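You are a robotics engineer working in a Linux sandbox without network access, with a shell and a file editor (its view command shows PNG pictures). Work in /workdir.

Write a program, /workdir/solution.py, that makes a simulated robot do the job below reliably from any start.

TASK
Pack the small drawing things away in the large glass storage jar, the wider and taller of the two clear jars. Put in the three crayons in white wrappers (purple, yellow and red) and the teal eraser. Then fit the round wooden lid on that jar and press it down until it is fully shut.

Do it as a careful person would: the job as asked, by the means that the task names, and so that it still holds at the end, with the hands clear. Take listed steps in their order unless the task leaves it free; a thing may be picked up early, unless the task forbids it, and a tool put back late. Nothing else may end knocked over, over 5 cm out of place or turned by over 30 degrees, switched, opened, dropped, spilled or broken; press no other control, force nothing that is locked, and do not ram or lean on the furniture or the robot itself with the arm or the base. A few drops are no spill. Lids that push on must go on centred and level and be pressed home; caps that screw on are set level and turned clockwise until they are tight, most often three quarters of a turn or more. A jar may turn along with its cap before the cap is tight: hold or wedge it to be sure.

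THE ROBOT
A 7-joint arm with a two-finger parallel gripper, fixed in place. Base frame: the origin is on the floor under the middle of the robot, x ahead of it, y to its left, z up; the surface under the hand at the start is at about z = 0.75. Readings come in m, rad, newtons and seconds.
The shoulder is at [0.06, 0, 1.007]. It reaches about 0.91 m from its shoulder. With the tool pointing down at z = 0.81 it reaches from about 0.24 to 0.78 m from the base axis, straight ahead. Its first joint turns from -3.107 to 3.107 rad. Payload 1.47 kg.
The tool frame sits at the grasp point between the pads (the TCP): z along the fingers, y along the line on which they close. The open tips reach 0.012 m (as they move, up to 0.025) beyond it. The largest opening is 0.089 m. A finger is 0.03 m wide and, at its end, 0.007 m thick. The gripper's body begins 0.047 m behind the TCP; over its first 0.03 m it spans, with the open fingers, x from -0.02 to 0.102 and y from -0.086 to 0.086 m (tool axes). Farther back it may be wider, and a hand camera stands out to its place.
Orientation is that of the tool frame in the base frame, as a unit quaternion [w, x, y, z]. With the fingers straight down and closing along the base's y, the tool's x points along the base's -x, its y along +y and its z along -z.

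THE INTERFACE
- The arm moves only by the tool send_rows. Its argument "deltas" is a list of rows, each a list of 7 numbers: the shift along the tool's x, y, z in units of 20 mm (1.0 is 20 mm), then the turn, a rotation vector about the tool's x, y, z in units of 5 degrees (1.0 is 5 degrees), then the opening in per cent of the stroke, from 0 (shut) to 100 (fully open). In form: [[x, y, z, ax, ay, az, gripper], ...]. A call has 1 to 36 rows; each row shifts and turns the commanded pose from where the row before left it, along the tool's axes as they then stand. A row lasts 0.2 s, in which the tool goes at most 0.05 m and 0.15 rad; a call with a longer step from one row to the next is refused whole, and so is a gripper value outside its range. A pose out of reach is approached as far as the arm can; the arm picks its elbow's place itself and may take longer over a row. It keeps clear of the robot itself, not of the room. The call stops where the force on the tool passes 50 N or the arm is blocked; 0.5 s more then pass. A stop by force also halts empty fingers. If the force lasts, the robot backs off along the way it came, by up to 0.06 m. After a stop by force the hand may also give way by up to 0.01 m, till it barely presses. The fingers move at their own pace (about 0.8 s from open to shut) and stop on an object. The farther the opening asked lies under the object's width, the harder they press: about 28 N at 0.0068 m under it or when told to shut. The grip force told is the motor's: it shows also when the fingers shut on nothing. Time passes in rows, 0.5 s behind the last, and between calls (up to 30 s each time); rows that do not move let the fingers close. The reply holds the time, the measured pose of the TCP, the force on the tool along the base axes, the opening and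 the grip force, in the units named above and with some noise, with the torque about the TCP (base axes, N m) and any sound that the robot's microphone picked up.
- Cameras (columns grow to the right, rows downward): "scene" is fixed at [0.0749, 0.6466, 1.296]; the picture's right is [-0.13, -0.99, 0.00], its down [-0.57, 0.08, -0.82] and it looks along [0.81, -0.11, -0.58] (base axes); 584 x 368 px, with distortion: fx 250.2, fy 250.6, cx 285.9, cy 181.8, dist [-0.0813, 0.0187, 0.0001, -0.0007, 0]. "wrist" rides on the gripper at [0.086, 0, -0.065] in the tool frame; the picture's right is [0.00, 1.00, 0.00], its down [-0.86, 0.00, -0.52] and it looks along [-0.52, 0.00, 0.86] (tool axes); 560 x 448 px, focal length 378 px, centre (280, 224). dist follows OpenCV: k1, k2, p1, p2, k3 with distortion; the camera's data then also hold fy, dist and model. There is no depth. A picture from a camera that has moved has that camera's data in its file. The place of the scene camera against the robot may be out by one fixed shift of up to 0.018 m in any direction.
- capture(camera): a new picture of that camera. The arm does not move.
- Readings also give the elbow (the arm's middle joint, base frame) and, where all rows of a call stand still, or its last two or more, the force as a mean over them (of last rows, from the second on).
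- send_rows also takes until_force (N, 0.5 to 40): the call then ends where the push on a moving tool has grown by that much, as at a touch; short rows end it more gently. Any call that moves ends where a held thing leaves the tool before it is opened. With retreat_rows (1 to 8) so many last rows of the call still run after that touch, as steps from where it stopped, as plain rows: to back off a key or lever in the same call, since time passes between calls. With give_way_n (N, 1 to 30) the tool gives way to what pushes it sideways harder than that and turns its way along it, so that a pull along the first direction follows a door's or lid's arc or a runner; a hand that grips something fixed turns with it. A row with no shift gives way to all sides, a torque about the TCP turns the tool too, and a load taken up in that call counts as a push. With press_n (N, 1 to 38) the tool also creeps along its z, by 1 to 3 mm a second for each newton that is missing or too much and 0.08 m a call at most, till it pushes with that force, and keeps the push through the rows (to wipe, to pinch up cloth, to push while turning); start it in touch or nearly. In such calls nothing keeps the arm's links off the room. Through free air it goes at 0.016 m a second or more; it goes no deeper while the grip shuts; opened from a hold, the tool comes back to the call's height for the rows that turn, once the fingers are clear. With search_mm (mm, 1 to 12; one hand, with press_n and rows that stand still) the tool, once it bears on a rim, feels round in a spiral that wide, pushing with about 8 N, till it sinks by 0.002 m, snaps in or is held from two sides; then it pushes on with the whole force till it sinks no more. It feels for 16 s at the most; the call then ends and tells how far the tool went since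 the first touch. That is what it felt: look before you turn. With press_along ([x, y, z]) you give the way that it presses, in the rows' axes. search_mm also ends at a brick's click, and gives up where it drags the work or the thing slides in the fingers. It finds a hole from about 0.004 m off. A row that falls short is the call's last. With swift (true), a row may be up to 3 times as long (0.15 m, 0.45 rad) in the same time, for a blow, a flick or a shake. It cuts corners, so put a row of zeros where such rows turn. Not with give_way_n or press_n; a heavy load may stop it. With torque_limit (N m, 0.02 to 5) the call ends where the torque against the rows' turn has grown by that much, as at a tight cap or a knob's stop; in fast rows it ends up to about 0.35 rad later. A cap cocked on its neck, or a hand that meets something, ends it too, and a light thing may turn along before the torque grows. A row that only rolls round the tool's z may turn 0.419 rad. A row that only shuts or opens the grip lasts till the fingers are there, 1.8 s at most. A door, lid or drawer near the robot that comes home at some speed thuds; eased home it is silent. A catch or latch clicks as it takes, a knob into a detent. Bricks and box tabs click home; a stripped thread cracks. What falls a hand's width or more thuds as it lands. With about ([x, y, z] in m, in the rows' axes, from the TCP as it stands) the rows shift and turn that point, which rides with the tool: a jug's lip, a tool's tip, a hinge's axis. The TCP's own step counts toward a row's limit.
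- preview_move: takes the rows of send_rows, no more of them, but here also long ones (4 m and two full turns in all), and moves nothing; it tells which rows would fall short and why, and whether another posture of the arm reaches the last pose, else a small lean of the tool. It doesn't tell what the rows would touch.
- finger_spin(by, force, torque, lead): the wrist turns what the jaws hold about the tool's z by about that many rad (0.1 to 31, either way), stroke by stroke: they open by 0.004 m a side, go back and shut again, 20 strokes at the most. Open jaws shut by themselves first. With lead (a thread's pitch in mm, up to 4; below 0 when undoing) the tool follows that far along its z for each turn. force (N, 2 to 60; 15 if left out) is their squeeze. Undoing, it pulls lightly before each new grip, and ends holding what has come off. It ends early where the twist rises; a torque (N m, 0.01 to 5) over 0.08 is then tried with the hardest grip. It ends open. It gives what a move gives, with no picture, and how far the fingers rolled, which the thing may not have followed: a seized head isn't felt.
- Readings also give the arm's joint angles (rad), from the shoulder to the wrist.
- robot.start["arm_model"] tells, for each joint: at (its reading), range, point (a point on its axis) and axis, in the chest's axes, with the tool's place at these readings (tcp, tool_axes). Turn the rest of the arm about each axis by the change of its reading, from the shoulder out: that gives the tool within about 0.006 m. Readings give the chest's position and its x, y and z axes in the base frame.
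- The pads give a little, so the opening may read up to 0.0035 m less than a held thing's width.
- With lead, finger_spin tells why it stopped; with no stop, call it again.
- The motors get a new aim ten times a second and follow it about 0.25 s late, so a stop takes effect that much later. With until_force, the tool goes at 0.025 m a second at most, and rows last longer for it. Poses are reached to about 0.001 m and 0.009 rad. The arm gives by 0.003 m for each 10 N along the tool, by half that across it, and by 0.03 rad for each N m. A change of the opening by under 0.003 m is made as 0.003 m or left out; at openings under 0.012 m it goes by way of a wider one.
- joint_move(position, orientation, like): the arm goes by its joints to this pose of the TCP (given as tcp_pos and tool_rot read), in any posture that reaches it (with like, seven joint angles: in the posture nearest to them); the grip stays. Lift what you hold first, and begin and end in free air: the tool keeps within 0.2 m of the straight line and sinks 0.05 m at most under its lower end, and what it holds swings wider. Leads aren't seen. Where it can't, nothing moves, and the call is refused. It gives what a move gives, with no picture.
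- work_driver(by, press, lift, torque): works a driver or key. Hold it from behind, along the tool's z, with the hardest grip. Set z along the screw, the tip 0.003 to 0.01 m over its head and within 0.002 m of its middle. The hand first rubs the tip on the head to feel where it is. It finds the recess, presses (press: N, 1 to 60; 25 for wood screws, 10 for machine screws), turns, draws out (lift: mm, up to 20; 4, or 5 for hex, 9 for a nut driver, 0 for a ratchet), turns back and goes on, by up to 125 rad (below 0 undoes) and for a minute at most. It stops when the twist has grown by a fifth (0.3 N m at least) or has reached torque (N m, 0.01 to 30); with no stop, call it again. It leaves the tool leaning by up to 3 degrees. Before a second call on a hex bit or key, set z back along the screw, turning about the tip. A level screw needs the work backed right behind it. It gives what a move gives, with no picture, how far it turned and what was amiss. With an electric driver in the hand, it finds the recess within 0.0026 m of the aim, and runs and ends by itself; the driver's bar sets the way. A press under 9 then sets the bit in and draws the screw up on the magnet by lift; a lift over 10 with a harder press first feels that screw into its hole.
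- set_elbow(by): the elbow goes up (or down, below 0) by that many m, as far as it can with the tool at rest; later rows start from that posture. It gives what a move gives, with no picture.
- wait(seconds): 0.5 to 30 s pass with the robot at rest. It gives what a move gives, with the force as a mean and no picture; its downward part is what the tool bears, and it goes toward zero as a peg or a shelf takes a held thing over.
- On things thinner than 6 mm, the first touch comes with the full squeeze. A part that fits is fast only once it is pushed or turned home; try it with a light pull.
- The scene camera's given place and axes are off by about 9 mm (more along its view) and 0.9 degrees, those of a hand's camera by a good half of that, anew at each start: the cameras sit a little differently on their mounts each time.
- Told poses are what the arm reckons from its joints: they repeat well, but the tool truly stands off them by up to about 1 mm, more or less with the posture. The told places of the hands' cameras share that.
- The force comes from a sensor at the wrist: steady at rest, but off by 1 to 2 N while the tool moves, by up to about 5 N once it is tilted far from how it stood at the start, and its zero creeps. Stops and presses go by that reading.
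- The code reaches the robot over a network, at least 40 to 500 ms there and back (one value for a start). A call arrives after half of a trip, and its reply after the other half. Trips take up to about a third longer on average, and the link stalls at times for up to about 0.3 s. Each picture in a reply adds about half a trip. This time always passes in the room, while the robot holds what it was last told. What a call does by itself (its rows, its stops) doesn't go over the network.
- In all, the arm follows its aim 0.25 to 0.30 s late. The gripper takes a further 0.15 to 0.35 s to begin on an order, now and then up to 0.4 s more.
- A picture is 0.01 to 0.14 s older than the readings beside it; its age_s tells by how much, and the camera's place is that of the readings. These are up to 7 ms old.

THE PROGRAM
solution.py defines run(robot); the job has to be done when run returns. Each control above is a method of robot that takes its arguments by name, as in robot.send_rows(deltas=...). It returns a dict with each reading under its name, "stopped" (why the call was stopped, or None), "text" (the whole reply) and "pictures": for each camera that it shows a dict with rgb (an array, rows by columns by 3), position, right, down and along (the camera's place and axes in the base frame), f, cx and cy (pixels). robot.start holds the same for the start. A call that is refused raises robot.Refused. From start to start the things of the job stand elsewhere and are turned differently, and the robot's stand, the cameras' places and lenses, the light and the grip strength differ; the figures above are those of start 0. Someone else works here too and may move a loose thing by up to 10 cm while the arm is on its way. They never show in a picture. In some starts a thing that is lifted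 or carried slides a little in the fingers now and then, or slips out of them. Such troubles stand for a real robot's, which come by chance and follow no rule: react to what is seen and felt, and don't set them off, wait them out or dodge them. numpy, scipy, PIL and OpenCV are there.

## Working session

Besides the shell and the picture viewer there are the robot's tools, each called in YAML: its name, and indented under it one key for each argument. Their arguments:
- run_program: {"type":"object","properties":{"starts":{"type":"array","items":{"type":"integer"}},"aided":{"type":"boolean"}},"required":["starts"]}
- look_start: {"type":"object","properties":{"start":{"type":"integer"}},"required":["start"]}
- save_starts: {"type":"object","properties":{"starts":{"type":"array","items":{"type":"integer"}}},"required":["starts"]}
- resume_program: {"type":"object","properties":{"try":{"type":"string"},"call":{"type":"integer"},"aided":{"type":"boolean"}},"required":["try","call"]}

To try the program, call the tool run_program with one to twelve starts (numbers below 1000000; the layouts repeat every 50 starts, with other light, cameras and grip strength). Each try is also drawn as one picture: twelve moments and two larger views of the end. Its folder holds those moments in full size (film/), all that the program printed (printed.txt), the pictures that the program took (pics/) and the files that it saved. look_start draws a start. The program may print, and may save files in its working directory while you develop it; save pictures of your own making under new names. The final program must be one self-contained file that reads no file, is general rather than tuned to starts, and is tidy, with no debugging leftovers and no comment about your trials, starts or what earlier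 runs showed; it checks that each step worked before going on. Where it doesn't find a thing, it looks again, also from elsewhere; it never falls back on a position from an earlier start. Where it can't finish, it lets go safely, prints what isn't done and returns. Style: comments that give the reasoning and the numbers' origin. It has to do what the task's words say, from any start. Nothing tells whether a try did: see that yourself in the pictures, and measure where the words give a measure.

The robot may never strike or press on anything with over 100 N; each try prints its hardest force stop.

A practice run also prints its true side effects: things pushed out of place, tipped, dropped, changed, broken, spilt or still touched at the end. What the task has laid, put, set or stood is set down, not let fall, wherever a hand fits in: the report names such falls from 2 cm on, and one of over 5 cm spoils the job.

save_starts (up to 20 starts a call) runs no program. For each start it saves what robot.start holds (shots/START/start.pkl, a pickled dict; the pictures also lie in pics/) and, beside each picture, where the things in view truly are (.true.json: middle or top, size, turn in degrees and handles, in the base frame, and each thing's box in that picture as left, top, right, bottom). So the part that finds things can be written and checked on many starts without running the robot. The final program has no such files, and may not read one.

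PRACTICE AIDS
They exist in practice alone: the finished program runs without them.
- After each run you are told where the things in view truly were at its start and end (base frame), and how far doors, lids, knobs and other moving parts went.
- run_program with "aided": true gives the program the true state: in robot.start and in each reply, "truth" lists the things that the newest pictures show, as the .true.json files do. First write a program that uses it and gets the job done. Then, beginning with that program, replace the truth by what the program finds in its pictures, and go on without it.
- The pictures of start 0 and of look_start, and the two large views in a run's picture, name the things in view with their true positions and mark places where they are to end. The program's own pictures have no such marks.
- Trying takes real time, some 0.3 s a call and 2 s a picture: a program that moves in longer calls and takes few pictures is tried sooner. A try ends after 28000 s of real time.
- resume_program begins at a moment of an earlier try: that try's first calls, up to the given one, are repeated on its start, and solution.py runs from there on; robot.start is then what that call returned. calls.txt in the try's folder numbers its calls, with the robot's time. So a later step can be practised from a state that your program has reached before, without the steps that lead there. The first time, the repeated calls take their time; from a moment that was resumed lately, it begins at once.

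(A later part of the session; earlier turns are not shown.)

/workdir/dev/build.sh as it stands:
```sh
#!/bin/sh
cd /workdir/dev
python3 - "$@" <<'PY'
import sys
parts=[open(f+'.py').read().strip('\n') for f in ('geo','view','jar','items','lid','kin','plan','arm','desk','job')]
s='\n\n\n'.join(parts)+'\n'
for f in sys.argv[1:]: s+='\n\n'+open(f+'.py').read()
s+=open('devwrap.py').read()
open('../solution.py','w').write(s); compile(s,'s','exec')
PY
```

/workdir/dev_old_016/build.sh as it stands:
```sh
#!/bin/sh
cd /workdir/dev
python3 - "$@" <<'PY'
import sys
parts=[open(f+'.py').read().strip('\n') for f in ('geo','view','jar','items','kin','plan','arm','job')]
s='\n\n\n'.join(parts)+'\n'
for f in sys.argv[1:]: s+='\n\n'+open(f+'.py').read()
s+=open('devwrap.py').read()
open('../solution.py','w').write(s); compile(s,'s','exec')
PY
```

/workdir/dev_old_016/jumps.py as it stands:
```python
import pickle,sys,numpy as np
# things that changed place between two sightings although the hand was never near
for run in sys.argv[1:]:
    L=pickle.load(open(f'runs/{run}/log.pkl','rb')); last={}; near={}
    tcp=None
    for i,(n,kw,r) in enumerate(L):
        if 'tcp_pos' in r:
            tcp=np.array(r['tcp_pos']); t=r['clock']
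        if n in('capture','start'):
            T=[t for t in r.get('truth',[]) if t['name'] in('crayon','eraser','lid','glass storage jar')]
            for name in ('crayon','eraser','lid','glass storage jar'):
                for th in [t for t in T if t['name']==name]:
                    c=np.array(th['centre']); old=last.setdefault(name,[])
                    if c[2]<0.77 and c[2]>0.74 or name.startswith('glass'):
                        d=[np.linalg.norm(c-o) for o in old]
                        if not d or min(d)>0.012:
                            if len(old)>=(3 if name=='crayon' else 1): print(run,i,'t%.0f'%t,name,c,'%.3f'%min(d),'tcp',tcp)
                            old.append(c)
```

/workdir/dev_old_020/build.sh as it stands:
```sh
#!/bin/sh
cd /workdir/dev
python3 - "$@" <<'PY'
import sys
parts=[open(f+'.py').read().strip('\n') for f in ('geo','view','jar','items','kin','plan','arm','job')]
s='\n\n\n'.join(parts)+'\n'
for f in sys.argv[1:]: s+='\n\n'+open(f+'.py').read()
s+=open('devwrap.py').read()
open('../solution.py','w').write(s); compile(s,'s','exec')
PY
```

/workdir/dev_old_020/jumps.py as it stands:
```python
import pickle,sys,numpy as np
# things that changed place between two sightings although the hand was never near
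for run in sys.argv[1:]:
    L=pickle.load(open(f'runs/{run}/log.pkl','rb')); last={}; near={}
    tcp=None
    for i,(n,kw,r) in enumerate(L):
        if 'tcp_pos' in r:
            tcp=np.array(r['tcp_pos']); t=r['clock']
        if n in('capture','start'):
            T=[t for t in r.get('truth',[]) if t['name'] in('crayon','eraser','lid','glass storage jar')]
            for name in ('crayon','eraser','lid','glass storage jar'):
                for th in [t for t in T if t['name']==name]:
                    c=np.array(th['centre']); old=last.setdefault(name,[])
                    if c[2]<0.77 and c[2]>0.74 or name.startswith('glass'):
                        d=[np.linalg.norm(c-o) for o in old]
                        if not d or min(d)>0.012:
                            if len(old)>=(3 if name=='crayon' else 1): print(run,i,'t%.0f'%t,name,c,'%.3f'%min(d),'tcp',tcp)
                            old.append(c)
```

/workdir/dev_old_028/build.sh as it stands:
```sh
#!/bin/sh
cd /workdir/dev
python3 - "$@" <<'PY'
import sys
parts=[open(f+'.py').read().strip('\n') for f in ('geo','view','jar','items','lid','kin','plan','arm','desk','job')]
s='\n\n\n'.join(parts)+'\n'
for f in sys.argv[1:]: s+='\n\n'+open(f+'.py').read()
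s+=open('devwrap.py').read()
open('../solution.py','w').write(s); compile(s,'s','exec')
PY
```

```bash
cd /workdir; sed 's/out.append("%d %s %.0fmm hand %.0fmm"%(i,t\[.name.\],1000\*np.linalg.norm(c-gone\[0\]),1000\*np.linalg.norm(tcp-gone\[0\])))/out.append("%d %s %.0f dj %.0f->%.0f r %.2f->%.2f"%(i,t["name"],1000*np.linalg.norm(c-gone[0]),1000*np.linalg.norm((gone[0]-known["glass storage jar"][0])[:2]),1000*np.linalg.norm((c-known["glass storage jar"][0])[:2]),np.hypot(*gone[0][:2]),np.hypot(*c[:2])))/' dev/jumps.py > /tmp/j.py; python3 /tmp/j.py | grep -v '\[\]' | cut -c1-220
```

```text
016_start16 207 True ['46 crayon 59 dj 206->194 r 0.51->0.49', '47 crayon 81 dj 206->201 r 0.51->0.47']
016_start17 286 True ['66 crayon 61 dj 204->246 r 0.53->0.47', '67 crayon 74 dj 204->226 r 0.53->0.47']
016_start18 185 True ['24 crayon 78 dj 221->252 r 0.66->0.62', '25 crayon 92 dj 221->247 r 0.66->0.60']
016_start20 396 True ['226 eraser 71 dj 310->313 r 0.60->0.67']
023_start1 364 True ['24 crayon 100 dj 327->244 r 0.59->0.60']
023_start19 231 True ['24 crayon 93 dj 153->235 r 0.64->0.72', '128 eraser 42 dj 409->428 r 0.74->0.78', '129 eraser 58 dj 409->436 r 0.74->0.79', '145 eraser 71 dj 409->444 r 0.74->0.80', '158 eraser 101 dj 409->502 r 0
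023_start3 126 True ['48 crayon 82 dj 244->218 r 0.55->0.47']
025_start21 202 True ['112 eraser 75 dj 231->174 r 0.51->0.51']
025_start25 259 True ['28 crayon 67 dj 413->439 r 0.57->0.63']
026_start17 190 True ['100 eraser 80 dj 277->357 r 0.65->0.66']
026_start23 188 True ['100 eraser 64 dj 377->438 r 0.73->0.72']
026_start39 245 True ['28 crayon 74 dj 422->429 r 0.59->0.67']
028_start11 187 True ['76 crayon 72 dj 405->476 r 0.66->0.68']
028_start7 204 True ['28 crayon 90 dj 231->270 r 0.51->0.60']
028_start9 214 True ['28 crayon 100 dj 161->149 r 0.51->0.59']
```

```bash
cd /workdir; dev/build.sh; cat dev/brief.sh
```

```text
#!/bin/sh
# brief.sh RUNPREFIX: the unusual lines of each run's notes
cd /workdir/runs
for d in $1*; do echo "== $d"; grep -v -E "\] (cal|enter|plan|grasp|sight (purple|yellow|red|teal)|down|lower|lid face|jar watch|jar match (over|inside)|gained [0-9]{2,}|grip 0.0(07|08|2)|flange)|changed by as much" $d/notes.txt | cut -c1-170; done
```

run_program:
  starts: [4,10,12,13,24,26,27,28]
  aided: true

```text
start 4: the program ran to its end; ended at 328 s after 175 calls; force stops 0; side effects: none; picture: runs/029_start4/film.png
truly, at the start (base frame, m): crayon middle [0.325, 0.32, 0.754], turned 118.0 degrees; glass storage jar middle [0.346, 0.458, 0.832], turned 149.0 degrees; crayon middle [0.353, 0.612, 0.754], turned -94.0 degrees; crayon middle [0.203, 0.534, 0.754], turned -68.0 degrees; eraser middle [0.521, 0.455, 0.756], turned 102.0 degrees
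truly, at the end (base frame, m): crayon middle [0.35, 0.456, 0.759], turned -114.0 degrees; glass storage jar middle [0.346, 0.458, 0.832], turned 149.0 degrees; crayon middle [0.348, 0.453, 0.768], turned -161.0 degrees; crayon middle [0.345, 0.461, 0.765], turned 31.0 degrees; eraser middle [0.332, 0.471, 0.766], turned 40.0 degrees; lid middle [0.346, 0.458, 0.917], turned -165.0 degrees; eraser middle [0.396, 0.693, 0.756], turned 165.0 degrees; bamboo slats middle [0.501, 0.671, 0.764], turned to 2.3 degrees (shut 30.0, open 0.0); bamboo slats middle [0.488, 0.684, 0.763], turned to 62.3 degrees (shut 62.0, open 0.0); red paintbrush middle [0.507, 0.674, 0.757], turned -45.0 degrees; bamboo slats middle [0.514, 0.659, 0.759], turned to 33.7 degrees (shut 34.0, open 0.0); bamboo slats middle [0.576, 0.596, 0.762], turned to 47.8 degrees (shut 48.0, open 0.0); bamboo slats middle [0.525, 0.647, 0.754], turned to -33.7 degrees (shut -34.0, open 0.0); bamboo slats middle [0.541, 0.632, 0.754], turned to 0.0 degrees (shut 30.0, open 0.0); bamboo slats middle [0.585, 0.587, 0.763], turned to 100.2 degrees (shut 100.0, open 0.0); bamboo slats middle [0.565, 0.608, 0.756], turned to -8.8 degrees (shut -9.0, open 0.0)
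truly, parts that move: wooden paint box lid turns from 0 (shut) to 112 (open) degrees: 112 at the start, 112 to 112 on the way, 112 at the end; brass hook turns from 0 (shut) to 80 (open) degrees: 80 at the start, 80 to 80 on the way, 80 at the end; bamboo slats turns from 100 (shut) to 0 (open) degrees: 100.2 at the start, 100.2 to 100.2 on the way, 100.2 at the end; bamboo slats turns from 48 (shut) to 0 (open) degrees: 47.8 at the start, 47.8 to 47.8 on the way, 47.8 at the end; bamboo slats turns from 58 (shut) to 0 (open) degrees: 57.9 at the start, 57.9 to 57.9 on the way, 57.9 at the end; bamboo slats turns from -9 (shut) to 0 (open) degrees: -8.8 at the start, -8.8 to -8.8 on the way, -8.8 at the end; bamboo slats turns from 30 (shut) to 0 (open) degrees: -0 at the start, -0 to -0 on the way, -0 at the end; bamboo slats turns from -17 (shut) to 0 (open) degrees: -17 at the start, -17 to -17 on the way, -17 at the end
done: all four things are in the jar, and it is shut

start 10: the program ran to its end; ended at 989 s after 447 calls; force stops 0; side effects: none; picture: runs/029_start10/film.png
truly, at the start (base frame, m): crayon middle [0.41, 0.352, 0.754], turned 108.0 degrees; glass storage jar middle [0.521, 0.511, 0.832], turned 63.0 degrees; crayon middle [0.393, 0.608, 0.754], turned -66.0 degrees; crayon middle [0.1, 0.61, 0.754], turned -40.0 degrees; eraser middle [0.206, 0.711, 0.756], turned -168.0 degrees
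truly, at the end (base frame, m): glass storage jar middle [0.52, 0.512, 0.832], turned 64.0 degrees; crayon middle [0.54, 0.519, 0.783], turned 109.0 degrees; crayon middle [0.522, 0.515, 0.766], turned -26.0 degrees; eraser middle [0.529, 0.521, 0.772], turned 33.0 degrees; lid middle [0.52, 0.512, 0.917], turned -74.0 degrees; wooden paint box lid middle [0.662, 0.612, 0.837], turned to 112.0 degrees (shut 0.0, open 112.0); blue paintbrush middle [0.765, 0.401, 0.852], turned -5.0 degrees; glass jar middle [0.732, 0.513, 0.802], turned 135.0 degrees; bamboo slats middle [0.55, 0.693, 0.763], turned to 100.2 degrees (shut 100.0, open 0.0); bamboo slats middle [0.552, 0.691, 0.756], turned to 57.9 degrees (shut 58.0, open 0.0); bamboo slats middle [0.541, 0.703, 0.762], turned to 47.8 degrees (shut 48.0, open 0.0); bamboo slats middle [0.538, 0.705, 0.751], turned to -0.0 degrees (shut 30.0, open 0.0); bamboo slats middle [0.529, 0.714, 0.756], turned to -8.8 degrees (shut -9.0, open 0.0); yellow paintbrush middle [0.815, 0.405, 0.852], turned 115.0 degrees; bamboo slats middle [0.517, 0.726, 0.754], turned to -17.0 degrees (shut -17.0, open 0.0); pencil middle [0.594, 0.706, 0.754], turned 142.0 degrees
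truly, parts that move: wooden paint box lid turns from 0 (shut) to 112 (open) degrees: 112 at the start, 112 to 112 on the way, 112 at the end; bamboo slats turns from 100 (shut) to 0 (open) degrees: 100.2 at the start, 100.2 to 100.2 on the way, 100.2 at the end; bamboo slats turns from 58 (shut) to 0 (open) degrees: 57.9 at the start, 57.9 to 57.9 on the way, 57.9 at the end; bamboo slats turns from 48 (shut) to 0 (open) degrees: 47.8 at the start, 47.8 to 47.8 on the way, 47.8 at the end; bamboo slats turns from 30 (shut) to 0 (open) degrees: -0 at the start, -0 to -0 on the way, -0 at the end; brass hook turns from 0 (shut) to 80 (open) degrees: 80 at the start, 80 to 80 on the way, 80 at the end; bamboo slats turns from -9 (shut) to 0 (open) degrees: -8.8 at the start, -8.8 to -8.8 on the way, -8.8 at the end; bamboo slats turns from -17 (shut) to 0 (open) degrees: -17 at the start, -17 to -17 on the way, -17 at the end
red crayon: it slipped out of the fingers; trying again
teal eraser: it slipped out of the fingers; trying again
teal eraser: it slipped out of the fingers; trying again
lid: the arm did not get there (stopped in row 7: the held thing left the tool; the commanded pose is now the measured one); trying again
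done: all four things are in the jar, and it is shut

start 12: the program ran to its end; ended at 347 s after 198 calls; force stops 0; side effects: none; picture: runs/029_start12/film.png
truly, at the start (base frame, m): crayon middle [0.407, 0.516, 0.754], turned -97.0 degrees; glass storage jar middle [0.508, 0.328, 0.832], turned -170.0 degrees; crayon middle [0.25, 0.387, 0.754], turned -51.0 degrees; crayon middle [0.224, 0.609, 0.754], turned 76.0 degrees; eraser middle [0.469, 0.465, 0.756], turned 46.0 degrees
truly, at the end (base frame, m): crayon middle [0.51, 0.326, 0.759], turned 13.0 degrees; glass storage jar middle [0.508, 0.328, 0.832], turned -170.0 degrees; crayon middle [0.502, 0.33, 0.766], turned -104.0 degrees; crayon middle [0.511, 0.327, 0.771], turned 29.0 degrees; eraser middle [0.517, 0.308, 0.772], turned 20.0 degrees; lid middle [0.508, 0.328, 0.917], turned 165.0 degrees; blue paintbrush middle [0.765, 0.331, 0.852], turned -5.0 degrees; wooden paint box lid middle [0.662, 0.542, 0.837], turned to 112.0 degrees (shut 0.0, open 112.0); green paintbrush middle [0.795, 0.288, 0.851], turned -126.0 degrees; glass jar middle [0.732, 0.442, 0.802], turned 135.0 degrees; yellow paintbrush middle [0.815, 0.334, 0.852], turned 115.0 degrees; brush pot middle [0.792, 0.318, 0.805], turned 135.0 degrees; bamboo slats middle [0.55, 0.622, 0.763], turned to 100.2 degrees (shut 100.0, open 0.0); bamboo slats middle [0.541, 0.632, 0.762], turned to 47.8 degrees (shut 48.0, open 0.0); bamboo slats middle [0.529, 0.643, 0.756], turned to -8.8 degrees (shut -9.0, open 0.0); pencil middle [0.594, 0.636, 0.754], turned 142.0 degrees
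truly, parts that move: wooden paint box lid turns from 0 (shut) to 112 (open) degrees: 112 at the start, 112 to 112 on the way, 112 at the end; brass hook turns from 0 (shut) to 80 (open) degrees: 80 at the start, 80 to 80 on the way, 80 at the end; bamboo slats turns from 100 (shut) to 0 (open) degrees: 100.2 at the start, 100.2 to 100.2 on the way, 100.2 at the end; bamboo slats turns from 58 (shut) to 0 (open) degrees: 57.9 at the start, 57.9 to 57.9 on the way, 57.9 at the end; bamboo slats turns from 48 (shut) to 0 (open) degrees: 47.8 at the start, 47.8 to 47.8 on the way, 47.8 at the end; bamboo slats turns from 30 (shut) to 0 (open) degrees: -0 at the start, -0 to -0 on the way, -0 at the end; bamboo slats turns from -9 (shut) to 0 (open) degrees: -8.8 at the start, -8.8 to -8.8 on the way, -8.8 at the end; bamboo slats turns from -17 (shut) to 0 (open) degrees: -17 at the start, -17 to -17 on the way, -17 at the end
purple crayon: it slipped out of the fingers; trying again
done: all four things are in the jar, and it is shut

start 13: the program ran to its end; ended at 531 s after 272 calls; force stops 0; side effects: none; picture: runs/029_start13/film.png
truly, at the start (base frame, m): crayon middle [0.153, 0.449, 0.754], turned 53.0 degrees; glass storage jar middle [0.515, 0.397, 0.832], turned 127.0 degrees; crayon middle [0.433, 0.25, 0.754], turned -23.0 degrees; crayon middle [0.349, 0.43, 0.754], turned 153.0 degrees; eraser middle [0.337, 0.309, 0.756], turned -136.0 degrees; lid middle [0.537, 0.156, 0.763], turned 135.0 degrees; blue paintbrush middle [0.73, 0.295, 0.852], turned -5.0 degrees; green paintbrush middle [0.759, 0.253, 0.851], turned -126.0 degrees
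truly, at the end (base frame, m): crayon middle [0.517, 0.396, 0.759], turned -127.0 degrees; glass storage jar middle [0.516, 0.397, 0.832], turned 127.0 degrees; crayon middle [0.518, 0.404, 0.766], turned -12.0 degrees; crayon middle [0.517, 0.389, 0.769], turned 6.0 degrees; eraser middle [0.498, 0.412, 0.772], turned 47.0 degrees; lid middle [0.516, 0.397, 0.917], turned 179.0 degrees; wooden paint box lid middle [0.627, 0.506, 0.837], turned to 112.0 degrees (shut 0.0, open 112.0); blue paintbrush middle [0.73, 0.295, 0.852], turned -5.0 degrees; glass jar middle [0.697, 0.407, 0.802], turned 135.0 degrees; green paintbrush middle [0.759, 0.253, 0.851], turned -126.0 degrees; yellow paintbrush middle [0.78, 0.299, 0.852], turned 115.0 degrees; bamboo slats middle [0.515, 0.587, 0.763], turned to 100.2 degrees (shut 100.0, open 0.0); bamboo slats middle [0.517, 0.585, 0.756], turned to 57.9 degrees (shut 58.0, open 0.0); bamboo slats middle [0.505, 0.596, 0.762], turned to 47.8 degrees (shut 48.0, open 0.0); bamboo slats middle [0.502, 0.599, 0.751], turned to -0.0 degrees (shut 30.0, open 0.0); bamboo slats middle [0.494, 0.608, 0.756], turned to -8.8 degrees (shut -9.0, open 0.0)
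truly, parts that move: wooden paint box lid turns from 0 (shut) to 112 (open) degrees: 112 at the start, 112 to 112 on the way, 112 at the end; brass hook turns from 0 (shut) to 80 (open) degrees: 80 at the start, 80 to 80 on the way, 80 at the end; bamboo slats turns from 100 (shut) to 0 (open) degrees: 100.2 at the start, 100.2 to 100.2 on the way, 100.2 at the end; bamboo slats turns from 58 (shut) to 0 (open) degrees: 57.9 at the start, 57.9 to 57.9 on the way, 57.9 at the end; bamboo slats turns from 48 (shut) to 0 (open) degrees: 47.8 at the start, 47.8 to 47.8 on the way, 47.8 at the end; bamboo slats turns from 30 (shut) to 0 (open) degrees: -0 at the start, -0 to -0 on the way, -0 at the end; bamboo slats turns from -9 (shut) to 0 (open) degrees: -8.8 at the start, -8.8 to -8.8 on the way, -8.8 at the end; bamboo slats turns from -17 (shut) to 0 (open) degrees: -17 at the start, -17 to -17 on the way, -17 at the end
yellow crayon: it slipped out of the fingers; trying again
yellow crayon: it slipped out of the fingers; trying again
yellow crayon: it slipped out of the fingers; trying again
red crayon: it slipped out of the fingers; trying again
done: all four things are in the jar, and it is shut

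start 24: the program ran to its end; ended at 307 s after 177 calls; force stops 0; side effects: none; picture: runs/029_start24/film.png
truly, at the start (base frame, m): crayon middle [0.315, 0.462, 0.754], turned 127.0 degrees; glass storage jar middle [0.575, 0.385, 0.832], turned 78.0 degrees; crayon middle [0.406, 0.53, 0.754], turned -97.0 degrees; crayon middle [0.12, 0.552, 0.754], turned 10.0 degrees; eraser middle [0.27, 0.581, 0.756], turned 173.0 degrees
truly, at the end (base frame, m): crayon middle [0.581, 0.389, 0.762], turned 114.0 degrees; glass storage jar middle [0.575, 0.385, 0.832], turned 78.0 degrees; crayon middle [0.572, 0.383, 0.761], turned -58.0 degrees; crayon middle [0.573, 0.39, 0.772], turned -158.0 degrees; eraser middle [0.569, 0.372, 0.77], turned -160.0 degrees; lid middle [0.575, 0.385, 0.917], turned 177.0 degrees; blue paintbrush middle [0.765, 0.331, 0.852], turned -5.0 degrees; green paintbrush middle [0.795, 0.288, 0.851], turned -126.0 degrees; brush pot middle [0.792, 0.318, 0.805], turned 135.0 degrees; bamboo slats middle [0.55, 0.622, 0.763], turned to 100.2 degrees (shut 100.0, open 0.0); bamboo slats middle [0.552, 0.62, 0.756], turned to 57.9 degrees (shut 58.0, open 0.0); bamboo slats middle [0.541, 0.632, 0.762], turned to 47.8 degrees (shut 48.0, open 0.0); bamboo slats middle [0.538, 0.635, 0.751], turned to -0.0 degrees (shut 30.0, open 0.0); bamboo slats middle [0.529, 0.643, 0.756], turned to -8.8 degrees (shut -9.0, open 0.0); bamboo slats middle [0.517, 0.655, 0.754], turned to -17.0 degrees (shut -17.0, open 0.0); bamboo brush roll middle [0.513, 0.66, 0.751], turned 135.0 degrees
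truly, parts that move: wooden paint box lid turns from 0 (shut) to 112 (open) degrees: 112 at the start, 112 to 112 on the way, 112 at the end; brass hook turns from 0 (shut) to 80 (open) degrees: 80 at the start, 80 to 80 on the way, 80 at the end; bamboo slats turns from 100 (shut) to 0 (open) degrees: 100.2 at the start, 100.2 to 100.2 on the way, 100.2 at the end; bamboo slats turns from 58 (shut) to 0 (open) degrees: 57.9 at the start, 57.9 to 57.9 on the way, 57.9 at the end; bamboo slats turns from 48 (shut) to 0 (open) degrees: 47.8 at the start, 47.8 to 47.8 on the way, 47.8 at the end; bamboo slats turns from 30 (shut) to 0 (open) degrees: -0 at the start, -0 to -0 on the way, -0 at the end; bamboo slats turns from -9 (shut) to 0 (open) degrees: -8.8 at the start, -8.8 to -8.8 on the way, -8.8 at the end; bamboo slats turns from -17 (shut) to 0 (open) degrees: -17 at the start, -17 to -17 on the way, -17 at the end
done: all four things are in the jar, and it is shut

start 26: the program ran to its end; ended at 365 s after 221 calls; force stops 0; side effects: none; picture: runs/029_start26/film.png
truly, at the start (base frame, m): crayon middle [0.354, 0.455, 0.754], turned -27.0 degrees; glass storage jar middle [0.49, 0.32, 0.832], turned 98.0 degrees; crayon middle [0.127, 0.566, 0.754], turned 170.0 degrees; crayon middle [0.24, 0.552, 0.754], turned -139.0 degrees; eraser middle [0.45, 0.448, 0.756], turned -177.0 degrees
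truly, at the end (base frame, m): crayon middle [0.491, 0.318, 0.759], turned -160.0 degrees; glass storage jar middle [0.491, 0.32, 0.832], turned 98.0 degrees; crayon middle [0.493, 0.324, 0.766], turned -32.0 degrees; crayon middle [0.48, 0.322, 0.77], turned 85.0 degrees; eraser middle [0.501, 0.33, 0.773], turned -115.0 degrees; lid middle [0.491, 0.32, 0.917], turned 166.0 degrees; blue paintbrush middle [0.765, 0.331, 0.852], turned -5.0 degrees; wooden paint box lid middle [0.662, 0.542, 0.837], turned to 112.0 degrees (shut 0.0, open 112.0); green paintbrush middle [0.795, 0.288, 0.851], turned -126.0 degrees; glass jar middle [0.732, 0.442, 0.802], turned 135.0 degrees; yellow paintbrush middle [0.815, 0.334, 0.852], turned 115.0 degrees; brush pot middle [0.792, 0.318, 0.805], turned 135.0 degrees; bamboo slats middle [0.55, 0.622, 0.763], turned to 100.2 degrees (shut 100.0, open 0.0); bamboo slats middle [0.541, 0.632, 0.762], turned to 47.8 degrees (shut 48.0, open 0.0); bamboo slats middle [0.538, 0.635, 0.751], turned to -0.0 degrees (shut 30.0, open 0.0); black paintbrush middle [0.551, 0.647, 0.755], turned -45.0 degrees
truly, parts that move: wooden paint box lid turns from 0 (shut) to 112 (open) degrees: 112 at the start, 112 to 112 on the way, 112 at the end; brass hook turns from 0 (shut) to 80 (open) degrees: 80 at the start, 80 to 80 on the way, 80 at the end; bamboo slats turns from 100 (shut) to 0 (open) degrees: 100.2 at the start, 100.2 to 100.2 on the way, 100.2 at the end; bamboo slats turns from 58 (shut) to 0 (open) degrees: 57.9 at the start, 57.9 to 57.9 on the way, 57.9 at the end; bamboo slats turns from 48 (shut) to 0 (open) degrees: 47.8 at the start, 47.8 to 47.8 on the way, 47.8 at the end; bamboo slats turns from -9 (shut) to 0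 (open) degrees: -8.8 at the start, -8.8 to -8.8 on the way, -8.8 at the end; bamboo slats turns from 30 (shut) to 0 (open) degrees: -0 at the start, -0 to -0 on the way, -0 at the end; bamboo slats turns from 30 (shut) to 0 (open) degrees: 2.3 at the start, 2.3 to 2.3 on the way, 2.3 at the end
yellow crayon: it slipped out of the fingers; trying again
red crayon: it slipped out of the fingers; trying again
done: all four things are in the jar, and it is shut

start 27: the program ran to its end; ended at 349 s after 176 calls; force stops 0; side effects: none; picture: runs/029_start27/film.png
truly, at the start (base frame, m): crayon middle [0.339, 0.442, 0.754], turned -100.0 degrees; glass storage jar middle [0.51, 0.484, 0.832], turned 161.0 degrees; crayon middle [0.255, 0.549, 0.754], turned 35.0 degrees; eraser middle [0.351, 0.692, 0.756], turned -160.0 degrees
truly, at the end (base frame, m): glass storage jar middle [0.51, 0.484, 0.832], turned 161.0 degrees; crayon middle [0.514, 0.48, 0.762], turned -137.0 degrees; eraser middle [0.504, 0.506, 0.773], turned -164.0 degrees; lid middle [0.51, 0.484, 0.917], turned -173.0 degrees; wooden paint box lid middle [0.697, 0.577, 0.837], turned to 112.0 degrees (shut 0.0, open 112.0); bamboo slats middle [0.585, 0.658, 0.763], turned to 100.2 degrees (shut 100.0, open 0.0); bamboo slats middle [0.576, 0.667, 0.762], turned to 47.8 degrees (shut 48.0, open 0.0); bamboo slats middle [0.565, 0.678, 0.756], turned to -8.8 degrees (shut -9.0, open 0.0); blue paintbrush middle [0.801, 0.366, 0.852], turned -5.0 degrees; bamboo slats middle [0.553, 0.69, 0.754], turned to -17.0 degrees (shut -17.0, open 0.0); glass jar middle [0.767, 0.477, 0.802], turned 135.0 degrees; bamboo slats middle [0.541, 0.702, 0.754], turned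 to 0.0 degrees (shut 30.0, open 0.0); bamboo slats middle [0.525, 0.718, 0.754], turned to -33.7 degrees (shut -34.0, open 0.0); pencil middle [0.629, 0.671, 0.754], turned 142.0 degrees; bamboo slats middle [0.514, 0.73, 0.759], turned to 33.7 degrees (shut 34.0, open 0.0); bamboo slats middle [0.501, 0.742, 0.764], turned to 2.3 degrees (shut 30.0, open 0.0)
truly, parts that move: wooden paint box lid turns from 0 (shut) to 112 (open) degrees: 112 at the start, 112 to 112 on the way, 112 at the end; bamboo slats turns from 100 (shut) to 0 (open) degrees: 100.2 at the start, 100.2 to 100.2 on the way, 100.2 at the end; bamboo slats turns from 58 (shut) to 0 (open) degrees: 57.9 at the start, 57.9 to 57.9 on the way, 57.9 at the end; bamboo slats turns from 48 (shut) to 0 (open) degrees: 47.8 at the start, 47.8 to 47.8 on the way, 47.8 at the end; bamboo slats turns from 30 (shut) to 0 (open) degrees: -0 at the start, -0 to -0 on the way, -0 at the end; brass hook turns from 0 (shut) to 80 (open) degrees: 80 at the start, 80 to 80 on the way, 80 at the end; bamboo slats turns from -9 (shut) to 0 (open) degrees: -8.8 at the start, -8.8 to -8.8 on the way, -8.8 at the end; bamboo slats turns from -17 (shut) to 0 (open) degrees: -17 at the start, -17 to -17 on the way, -17 at the end
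done: all four things are in the jar, and it is shut

start 28: the program ran to its end; ended at 327 s after 176 calls; force stops 0; side effects: none; picture: runs/029_start28/film.png
truly, at the start (base frame, m): crayon middle [0.401, 0.281, 0.754], turned -137.0 degrees; glass storage jar middle [0.494, 0.274, 0.832], turned 137.0 degrees; crayon middle [0.509, 0.417, 0.754], turned -172.0 degrees; crayon middle [0.244, 0.558, 0.754], turned 102.0 degrees; eraser middle [0.39, 0.495, 0.756], turned -51.0 degrees
truly, at the end (base frame, m): crayon middle [0.491, 0.277, 0.772], turned 39.0 degrees; glass storage jar middle [0.494, 0.275, 0.832], turned 137.0 degrees; crayon middle [0.493, 0.267, 0.762], turned -7.0 degrees; crayon middle [0.498, 0.283, 0.765], turned 149.0 degrees; eraser middle [0.48, 0.292, 0.771], turned 41.0 degrees; lid middle [0.494, 0.275, 0.917], turned 170.0 degrees; blue paintbrush middle [0.801, 0.295, 0.852], turned -5.0 degrees; green paintbrush middle [0.83, 0.253, 0.851], turned -126.0 degrees; glass jar middle [0.767, 0.407, 0.802], turned 135.0 degrees; yellow paintbrush middle [0.851, 0.299, 0.852], turned 115.0 degrees; brush pot middle [0.827, 0.283, 0.805], turned 135.0 degrees
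truly, parts that move: wooden paint box lid turns from 0 (shut) to 112 (open) degrees: 112 at the start, 112 to 112 on the way, 112 at the end; brass hook turns from 0 (shut) to 80 (open) degrees: 80 at the start, 80 to 80 on the way, 80 at the end; bamboo slats turns from 100 (shut) to 0 (open) degrees: 100.2 at the start, 100.2 to 100.2 on the way, 100.2 at the end; bamboo slats turns from 58 (shut) to 0 (open) degrees: 57.9 at the start, 57.9 to 57.9 on the way, 57.9 at the end; bamboo slats turns from 48 (shut) to 0 (open) degrees: 47.8 at the start, 47.8 to 47.8 on the way, 47.8 at the end; bamboo slats turns from 30 (shut) to 0 (open) degrees: -0 at the start, -0 to -0 on the way, -0 at the end; bamboo slats turns from -9 (shut) to 0 (open) degrees: -8.8 at the start, -8.8 to -8.8 on the way, -8.8 at the end; bamboo slats turns from -17 (shut) to 0 (open) degrees: -17 at the start, -17 to -17 on the way, -17 at the end
done: all four things are in the jar, and it is shut
```

```bash
cd /workdir; dev/brief.sh 029_start10; dev/brief.sh 029_start27;  dev/brief.sh 029_start13
```

```text
== 029_start10
[19] jar [0.5219 0.5108 0.75  ] [0.5218 0.511  0.75  ] 0.675 8.994
[55]    stopped: stopped in row 5: the held thing left the tool; the commanded pose is now the measured one
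[55] PRINT red crayon: it slipped out of the fingers; trying again
[83] refused 3 [ 0.935  0.782  0.005  0.695 -0.281  1.539 -2.   ] [ 0.7547  0.3992 -0.0042  1.2415 -0.0789  1.3904  2.0266]
[83] refused 2 [ 0.935  0.782  0.005  0.695 -0.281  1.539 -2.   ] [ 0.8449  0.5906  0.0004  0.9683 -0.18    1.4647  0.0133]
[94] jar [0.5218 0.511  0.75  ] [0.5217 0.5112 0.75  ] 0.571 8.557
[119]    stopped: stopped in row 7: the held thing left the tool; the commanded pose is now the measured one
[119]     heard: thud
stopped in row 7: the held thing left the tool; 
[119] PRINT teal eraser: it slipped out of the fingers; trying again
[142]    stopped: stopped in row 10: the held thing left the tool; the commanded pose is now the measured on
[142]     heard: thud
stopped in row 10: the held thing left the tool;
[142] PRINT teal eraser: it slipped out of the fingers; trying again
[189] refused 3 [ 0.974  0.653  0.101  0.859  0.061  1.543 -0.939] [0.6502 0.6428 0.0499 0.9463 0.3931 1.3932 1.907 ]
[205] sight lid [0.5738 0.2611 0.775 ] 1.000 (np.float64(0.10656906972078342), np.float64(45.57176494618918))
[205] push [0.5738 0.2611 0.775 ] [ 0.0037 -0.1248  0.    ] (3.141592653589793, 0.05, 0) [ 0.5688  0.5144 -0.      1.0469 -0.0001  1.5803  2.1103]
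[220] sight lid [0.5778 0.1358 0.775 ] 0.986 (np.float64(0.020307797729539494), np.float64(45.20019521912299))
[220] pinch [0.    0.    0.054] 55.200 [-0.6113 -0.3005  0.1916  2.4654  1.7187  1.4545  2.5385]
[225] at lid [0.0005 0.0002 0.0005] [0.1, -0.2, -0.2] [-0.539  0.827  0.227  2.229  1.773  1.388  1.632]
[229] in jaws [0.0013 0.     0.0551] 1
[230]    stopped: stopped in row 7: the held thing left the tool; the commanded pose is now the measured one
[230]     heard: thud
stopped in row 7: the held thing left the tool; 
[230] PRINT lid: the arm did not get there (stopped in row 7: the held thing left the tool; the commanded pose is now the measured one); trying again
[236] lid on jar None 0.0000
[248] sight lid [0.6037 0.384  0.775 ] 0.431 (np.float64(0.21527257833278926), np.float64(45.571702775898935))
[248] push [0.6037 0.384  0.775 ] [-0.3295  0.0496  0.    ] (3.141592653589793, 0.03, 0.35) [ 0.4232  0.5735  0.0297  1.0378  0.2792  1.3378 -2.5842]
[263] sight lid [0.2811 0.4383 0.775 ] 0.528 (np.float64(0.02473285059730828), np.float64(45.41987394394543))
[263] pinch [0.   0.   0.06] 25.420 [ 2.085  -0.4964 -0.1834  2.628  -1.6931  1.5408 -2.5758]
[268] at lid [ 0.0001 -0.0002 -0.0004] [-0.4, 0.0, -0.1] [ 1.829  0.768 -0.07   2.389 -1.806  1.527 -1.545]
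[272] in jaws None 1
[276] in jaws None 1
[276] jar match beside 0.534 1.219
[279] hinge -60.000 [0.0002 0.0004 0.003 ] [0.0, 0.1, -0.3] [ 1.546  0.684 -0.436  1.576 -1.169  1.112  0.548]
[288] lid on jar [ 0.0063 -0.0005  0.181 ] 0.972
[293] feel [ 0.0004 -0.0001  0.0142] [0.0, -0.1, 0.4]
[294] draw 0.0030 [-0.0018  0.0001  0.0131] [1.6, -0.6, 4.4]
[295] draw 0.0060 [-0.0061  0.0005  0.012 ] [2.1, -0.3, 4.3]
[296] draw 0.0090 [-0.0089  0.001   0.0117] [2.1, -0.2, 5.3]
[297] draw 0.0120 [-0.0116  0.0006  0.0112] [1.8, -0.1, 4.4]
[298] draw 0.0150 [-0.0147  0.0009  0.0104] [1.0, -0.8, 4.2]
[299] draw 0.0180 [-0.0182  0.0014  0.0098] [1.5, -1.2, 5.0]
[300] draw 0.0210 [-0.0208  0.0019  0.0094] [1.8, -1.0, 4.5]
[305] lid on jar [ 0.0046 -0.0001  0.181 ] 1.000
[312] feel [0.0003 0.0006 0.0071] [-0.4, -0.2, 0.7]
[317] feel [ 0.     -0.0002  0.0131] [-0.3, 0.1, 0.1]
[318] draw 0.0030 [-0.0008 -0.0004  0.0122] [1.8, -0.2, 4.6]
[319] draw 0.0060 [-0.0068  0.0002  0.0111] [1.8, -0.9, 3.9]
[320] draw 0.0090 [-0.0086 -0.0002  0.0107] [2.2, 0.4, 5.1]
[321] draw 0.0120 [-0.012  -0.0001  0.01  ] [2.2, -0.3, 4.6]
[322] draw 0.0150 [-0.0149  0.0005  0.0099] [1.8, -0.3, 4.8]
[323] draw 0.0180 [-0.018   0.0006  0.0092] [1.8, -0.5, 5.1]
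[328] lid on jar [0.0033 0.0006 0.181 ] 1.000
[335] feel [ 0.0002 -0.0006  0.0065] [-0.3, -0.7, 0.3]
[342] feel [ 0.0004 -0.      0.0121] [-0.6, -0.1, 0.1]
[343] draw 0.0030 [-0.0015 -0.0009  0.0117] [2.0, 0.2, 4.4]
[344] draw 0.0060 [-0.0053 -0.0015  0.011 ] [2.3, -0.5, 5.0]
[345] draw 0.0090 [-0.0086 -0.0012  0.0104] [2.3, 0.3, 5.9]
[346] draw 0.0120 [-0.012  -0.0019  0.0102] [2.4, 0.0, 5.0]
[347] draw 0.0150 [-0.0154 -0.0031  0.0096] [2.2, 0.0, 4.7]
[348] draw 0.0180 [-0.0173 -0.0032  0.0091] [1.7, -0.6, 4.8]
[353] lid on jar [0.0027 0.0005 0.181 ] 1.000
[360] feel [-0.0002 -0.0001  0.0065] [0.0, 0.1, 0.0]
[369] feel [-0.0001 -0.0003  0.0118] [-0.6, -0.3, 0.5]
[370] draw 0.0030 [-0.0006 -0.0008  0.0118] [2.1, 0.5, 5.0]
[371] draw 0.0060 [-0.0061 -0.002   0.011 ] [2.2, -0.1, 4.4]
[372] draw 0.0090 [-0.0083 -0.0019  0.0106] [2.4, 0.2, 5.8]
[373] draw 0.0120 [-0.0124 -0.0018  0.0099] [1.9, -0.2, 4.5]
[374] draw 0.0150 [-0.0144 -0.0028  0.0097] [2.3, 0.0, 4.7]
[379] lid on jar [0.0023 0.0001 0.181 ] 1.000
[388] feel [-0.0006 -0.0007  0.0064] [-0.2, 0.3, 0.4]
[396] feel [0.0008 0.0005 0.0122] [0.1, -0.3, 0.2]
[397] draw 0.0030 [-0.0011 -0.0007  0.0121] [2.1, 0.3, 4.5]
[398] draw 0.0060 [-0.0058 -0.0007  0.0112] [2.0, -1.1, 4.6]
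[399] draw 0.0090 [-0.009  -0.0003  0.0106] [1.7, -1.3, 4.8]
[400] draw 0.0120 [-0.0121 -0.0004  0.0102] [2.0, -0.6, 4.8]
[401] draw 0.0150 [-0.0153  0.0003  0.0097] [1.2, -0.8, 5.4]
[406] lid on jar [0.0019 0.0002 0.181 ] 1.000
[414] feel [-0.0001 -0.0007  0.0068] [-0.3, 0.1, 1.1]
[419] feel [-0.0007 -0.0002  0.0105] [0.1, 0.0, 0.2]
[420] draw 0.0030 [-0.0028 -0.0001  0.0089] [-0.3, -0.3, 4.4]
[421] draw 0.0060 [-0.0061 -0.0001  0.0003] [-0.3, 0.2, 3.8]
[426] lid on jar [-0.0014  0.0011  0.181 ] 1.000
[434] feel [-0.0003  0.0004  0.0012] [-0.2, -0.2, -0.1]
[438]     heard: snap
[438] press 12 [ 0.0011 -0.0002 -0.0001] [ 0.      0.0005 -0.0013] [-3.7, 0.5, 11.2] True
[439] press 20 [ 0.0007 -0.0001 -0.0002] [-0.0004  0.0006 -0.0014] [-5.0, -1.2, 19.2] True
[444] feel [-0.0004  0.0004  0.    ] [-0.2, 0.2, 0.3]
[445] PRINT done: all four things are in the jar, and it is shut
== 029_start27
[19] jar [0.5111 0.4845 0.75  ] [0.511  0.4844 0.75  ] 0.733 9.599
[118] sight lid [0.6093 0.2259 0.775 ] 1.000 (np.float64(0.10616397398821618), np.float64(45.2567971480129))
[118] push [0.6093 0.2259 0.775 ] [ 0.0033 -0.1246  0.    ] (0, 0.05, 0) [ 0.4901  0.5903  0.0001  0.9272 -0.0002  1.624  -1.1069]
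[132] sight lid [0.6132 0.1022 0.775 ] 0.986 (np.float64(0.021217735818086534), np.float64(45.035259669973925))
[132] pinch [0.    0.    0.054] 55.035 [-0.6418 -0.1423  0.1843  2.3153  1.6782  1.4615  2.533 ]
[137] at lid [ 0.0004  0.0003 -0.0001] [-0.5, -0.4, -1.1] [-0.536  0.862  0.187  2.1    1.738  1.389  1.731]
[141] in jaws [0.0003 0.     0.055 ] 1
[144] in jaws [0.0007 0.     0.0536] 1
[144] jar match beside 0.651 0.765
[147] hinge 60.000 [-0.0002  0.0008 -0.0025] [-0.7, 0.0, -0.5] [0.03  0.635 0.51  1.698 1.182 1.077 2.543]
[153] refused 3 [-0.105  0.394  0.471  1.567  1.119  1.372  2.84 ] [ 0.8209  0.0946 -0.      1.8075 -0.0001  0.6948  0.0001]
[157] lid on jar [-0.0011  0.0031  0.181 ] 0.944
[166] feel [ 0.0002  0.0002 -0.0004] [0.1, -0.5, 0.3]
[169]     heard: snap
[169] press 12 [ 0.0016 -0.0035 -0.0003] [ 0.0003 -0.0006  0.0001] [-4.0, -1.7, 12.7] True
[170] press 20 [ 0.0015 -0.0035 -0.0003] [ 0.0002 -0.0006  0.0001] [-4.5, -3.7, 19.9] True
[175] feel [-0.0005 -0.0002  0.0001] [0.1, -0.3, 0.4]
[176] PRINT done: all four things are in the jar, and it is shut
== 029_start13
[19] jar [0.5158 0.3967 0.75  ] [0.5153 0.3967 0.75  ] 0.723 9.416
[55]    stopped: stopped in row 4: the held thing left the tool; the commanded pose is now the measured one
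[55] PRINT yellow crayon: it slipped out of the fingers; trying again
[78]    stopped: stopped in row 4: the held thing left the tool; the commanded pose is now the measured one
[78] PRINT yellow crayon: it slipped out of the fingers; trying again
[102]    stopped: stopped in row 5: the held thing left the tool; the commanded pose is now the measured one
[102] PRINT yellow crayon: it slipped out of the fingers; trying again
[149]    stopped: stopped in row 4: the held thing left the tool; the commanded pose is now the measured one
[149] PRINT red crayon: it slipped out of the fingers; trying again
[204]     heard: thud
[211] sight lid [0.5377 0.1554 0.775 ] 1.000 (np.float64(0.10561166342145156), np.float64(45.3756152262324))
[211] push [0.5377 0.1554 0.775 ] [ 0.0039 -0.1242  0.    ] (3.141592653589793, 0.05, 0) [ 0.4365  0.1611  0.0001  1.5496 -0.0001  1.431   1.9757]
[227] sight lid [0.5415 0.0312 0.775 ] 1.000 (np.float64(0.020362342448360972), np.float64(45.14192627829594))
[227] pinch [0.    0.    0.054] 55.142 [-0.9173 -0.2053  0.1544  2.3779  1.5061  1.7184  2.5302]
[232] at lid [0.     0.0006 0.    ] [0.4, 0.4, 0.9] [-0.764  0.827  0.155  2.201  1.501  1.463  1.705]
[236] in jaws [-0.0002  0.      0.0545] 1
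[240] in jaws [0.0013 0.     0.0592] 1
[240] jar match beside 0.682 0.963
[244] hinge 60.000 [-0.      0.0002 -0.0015] [-0.3, 0.2, 1.1] [-0.243  0.489  0.592  1.925  1.201  1.112  2.466]
[253] lid on jar [-0.0002  0.0027  0.181 ] 1.000
[261] feel [-0.0002 -0.0009  0.0014] [0.4, 0.5, 0.4]
[265] press 12 [ 0.0004 -0.003   0.0008] [ 0.0004  0.0006 -0.0006] [0.1, 0.1, 11.1] False
[266]     heard: snap
[266] press 20 [ 0.0003 -0.003  -0.    ] [ 0.0003  0.0006 -0.0014] [-1.8, -0.9, 20.3] True
[267] press 28 [ 0.0004 -0.003  -0.    ] [ 0.0004  0.0006 -0.0014] [-2.9, -1.2, 27.6] True
[272] feel [-0.0004  0.      0.0001] [0.7, 0.4, 0.9]
[273] PRINT done: all four things are in the jar, and it is shut
```

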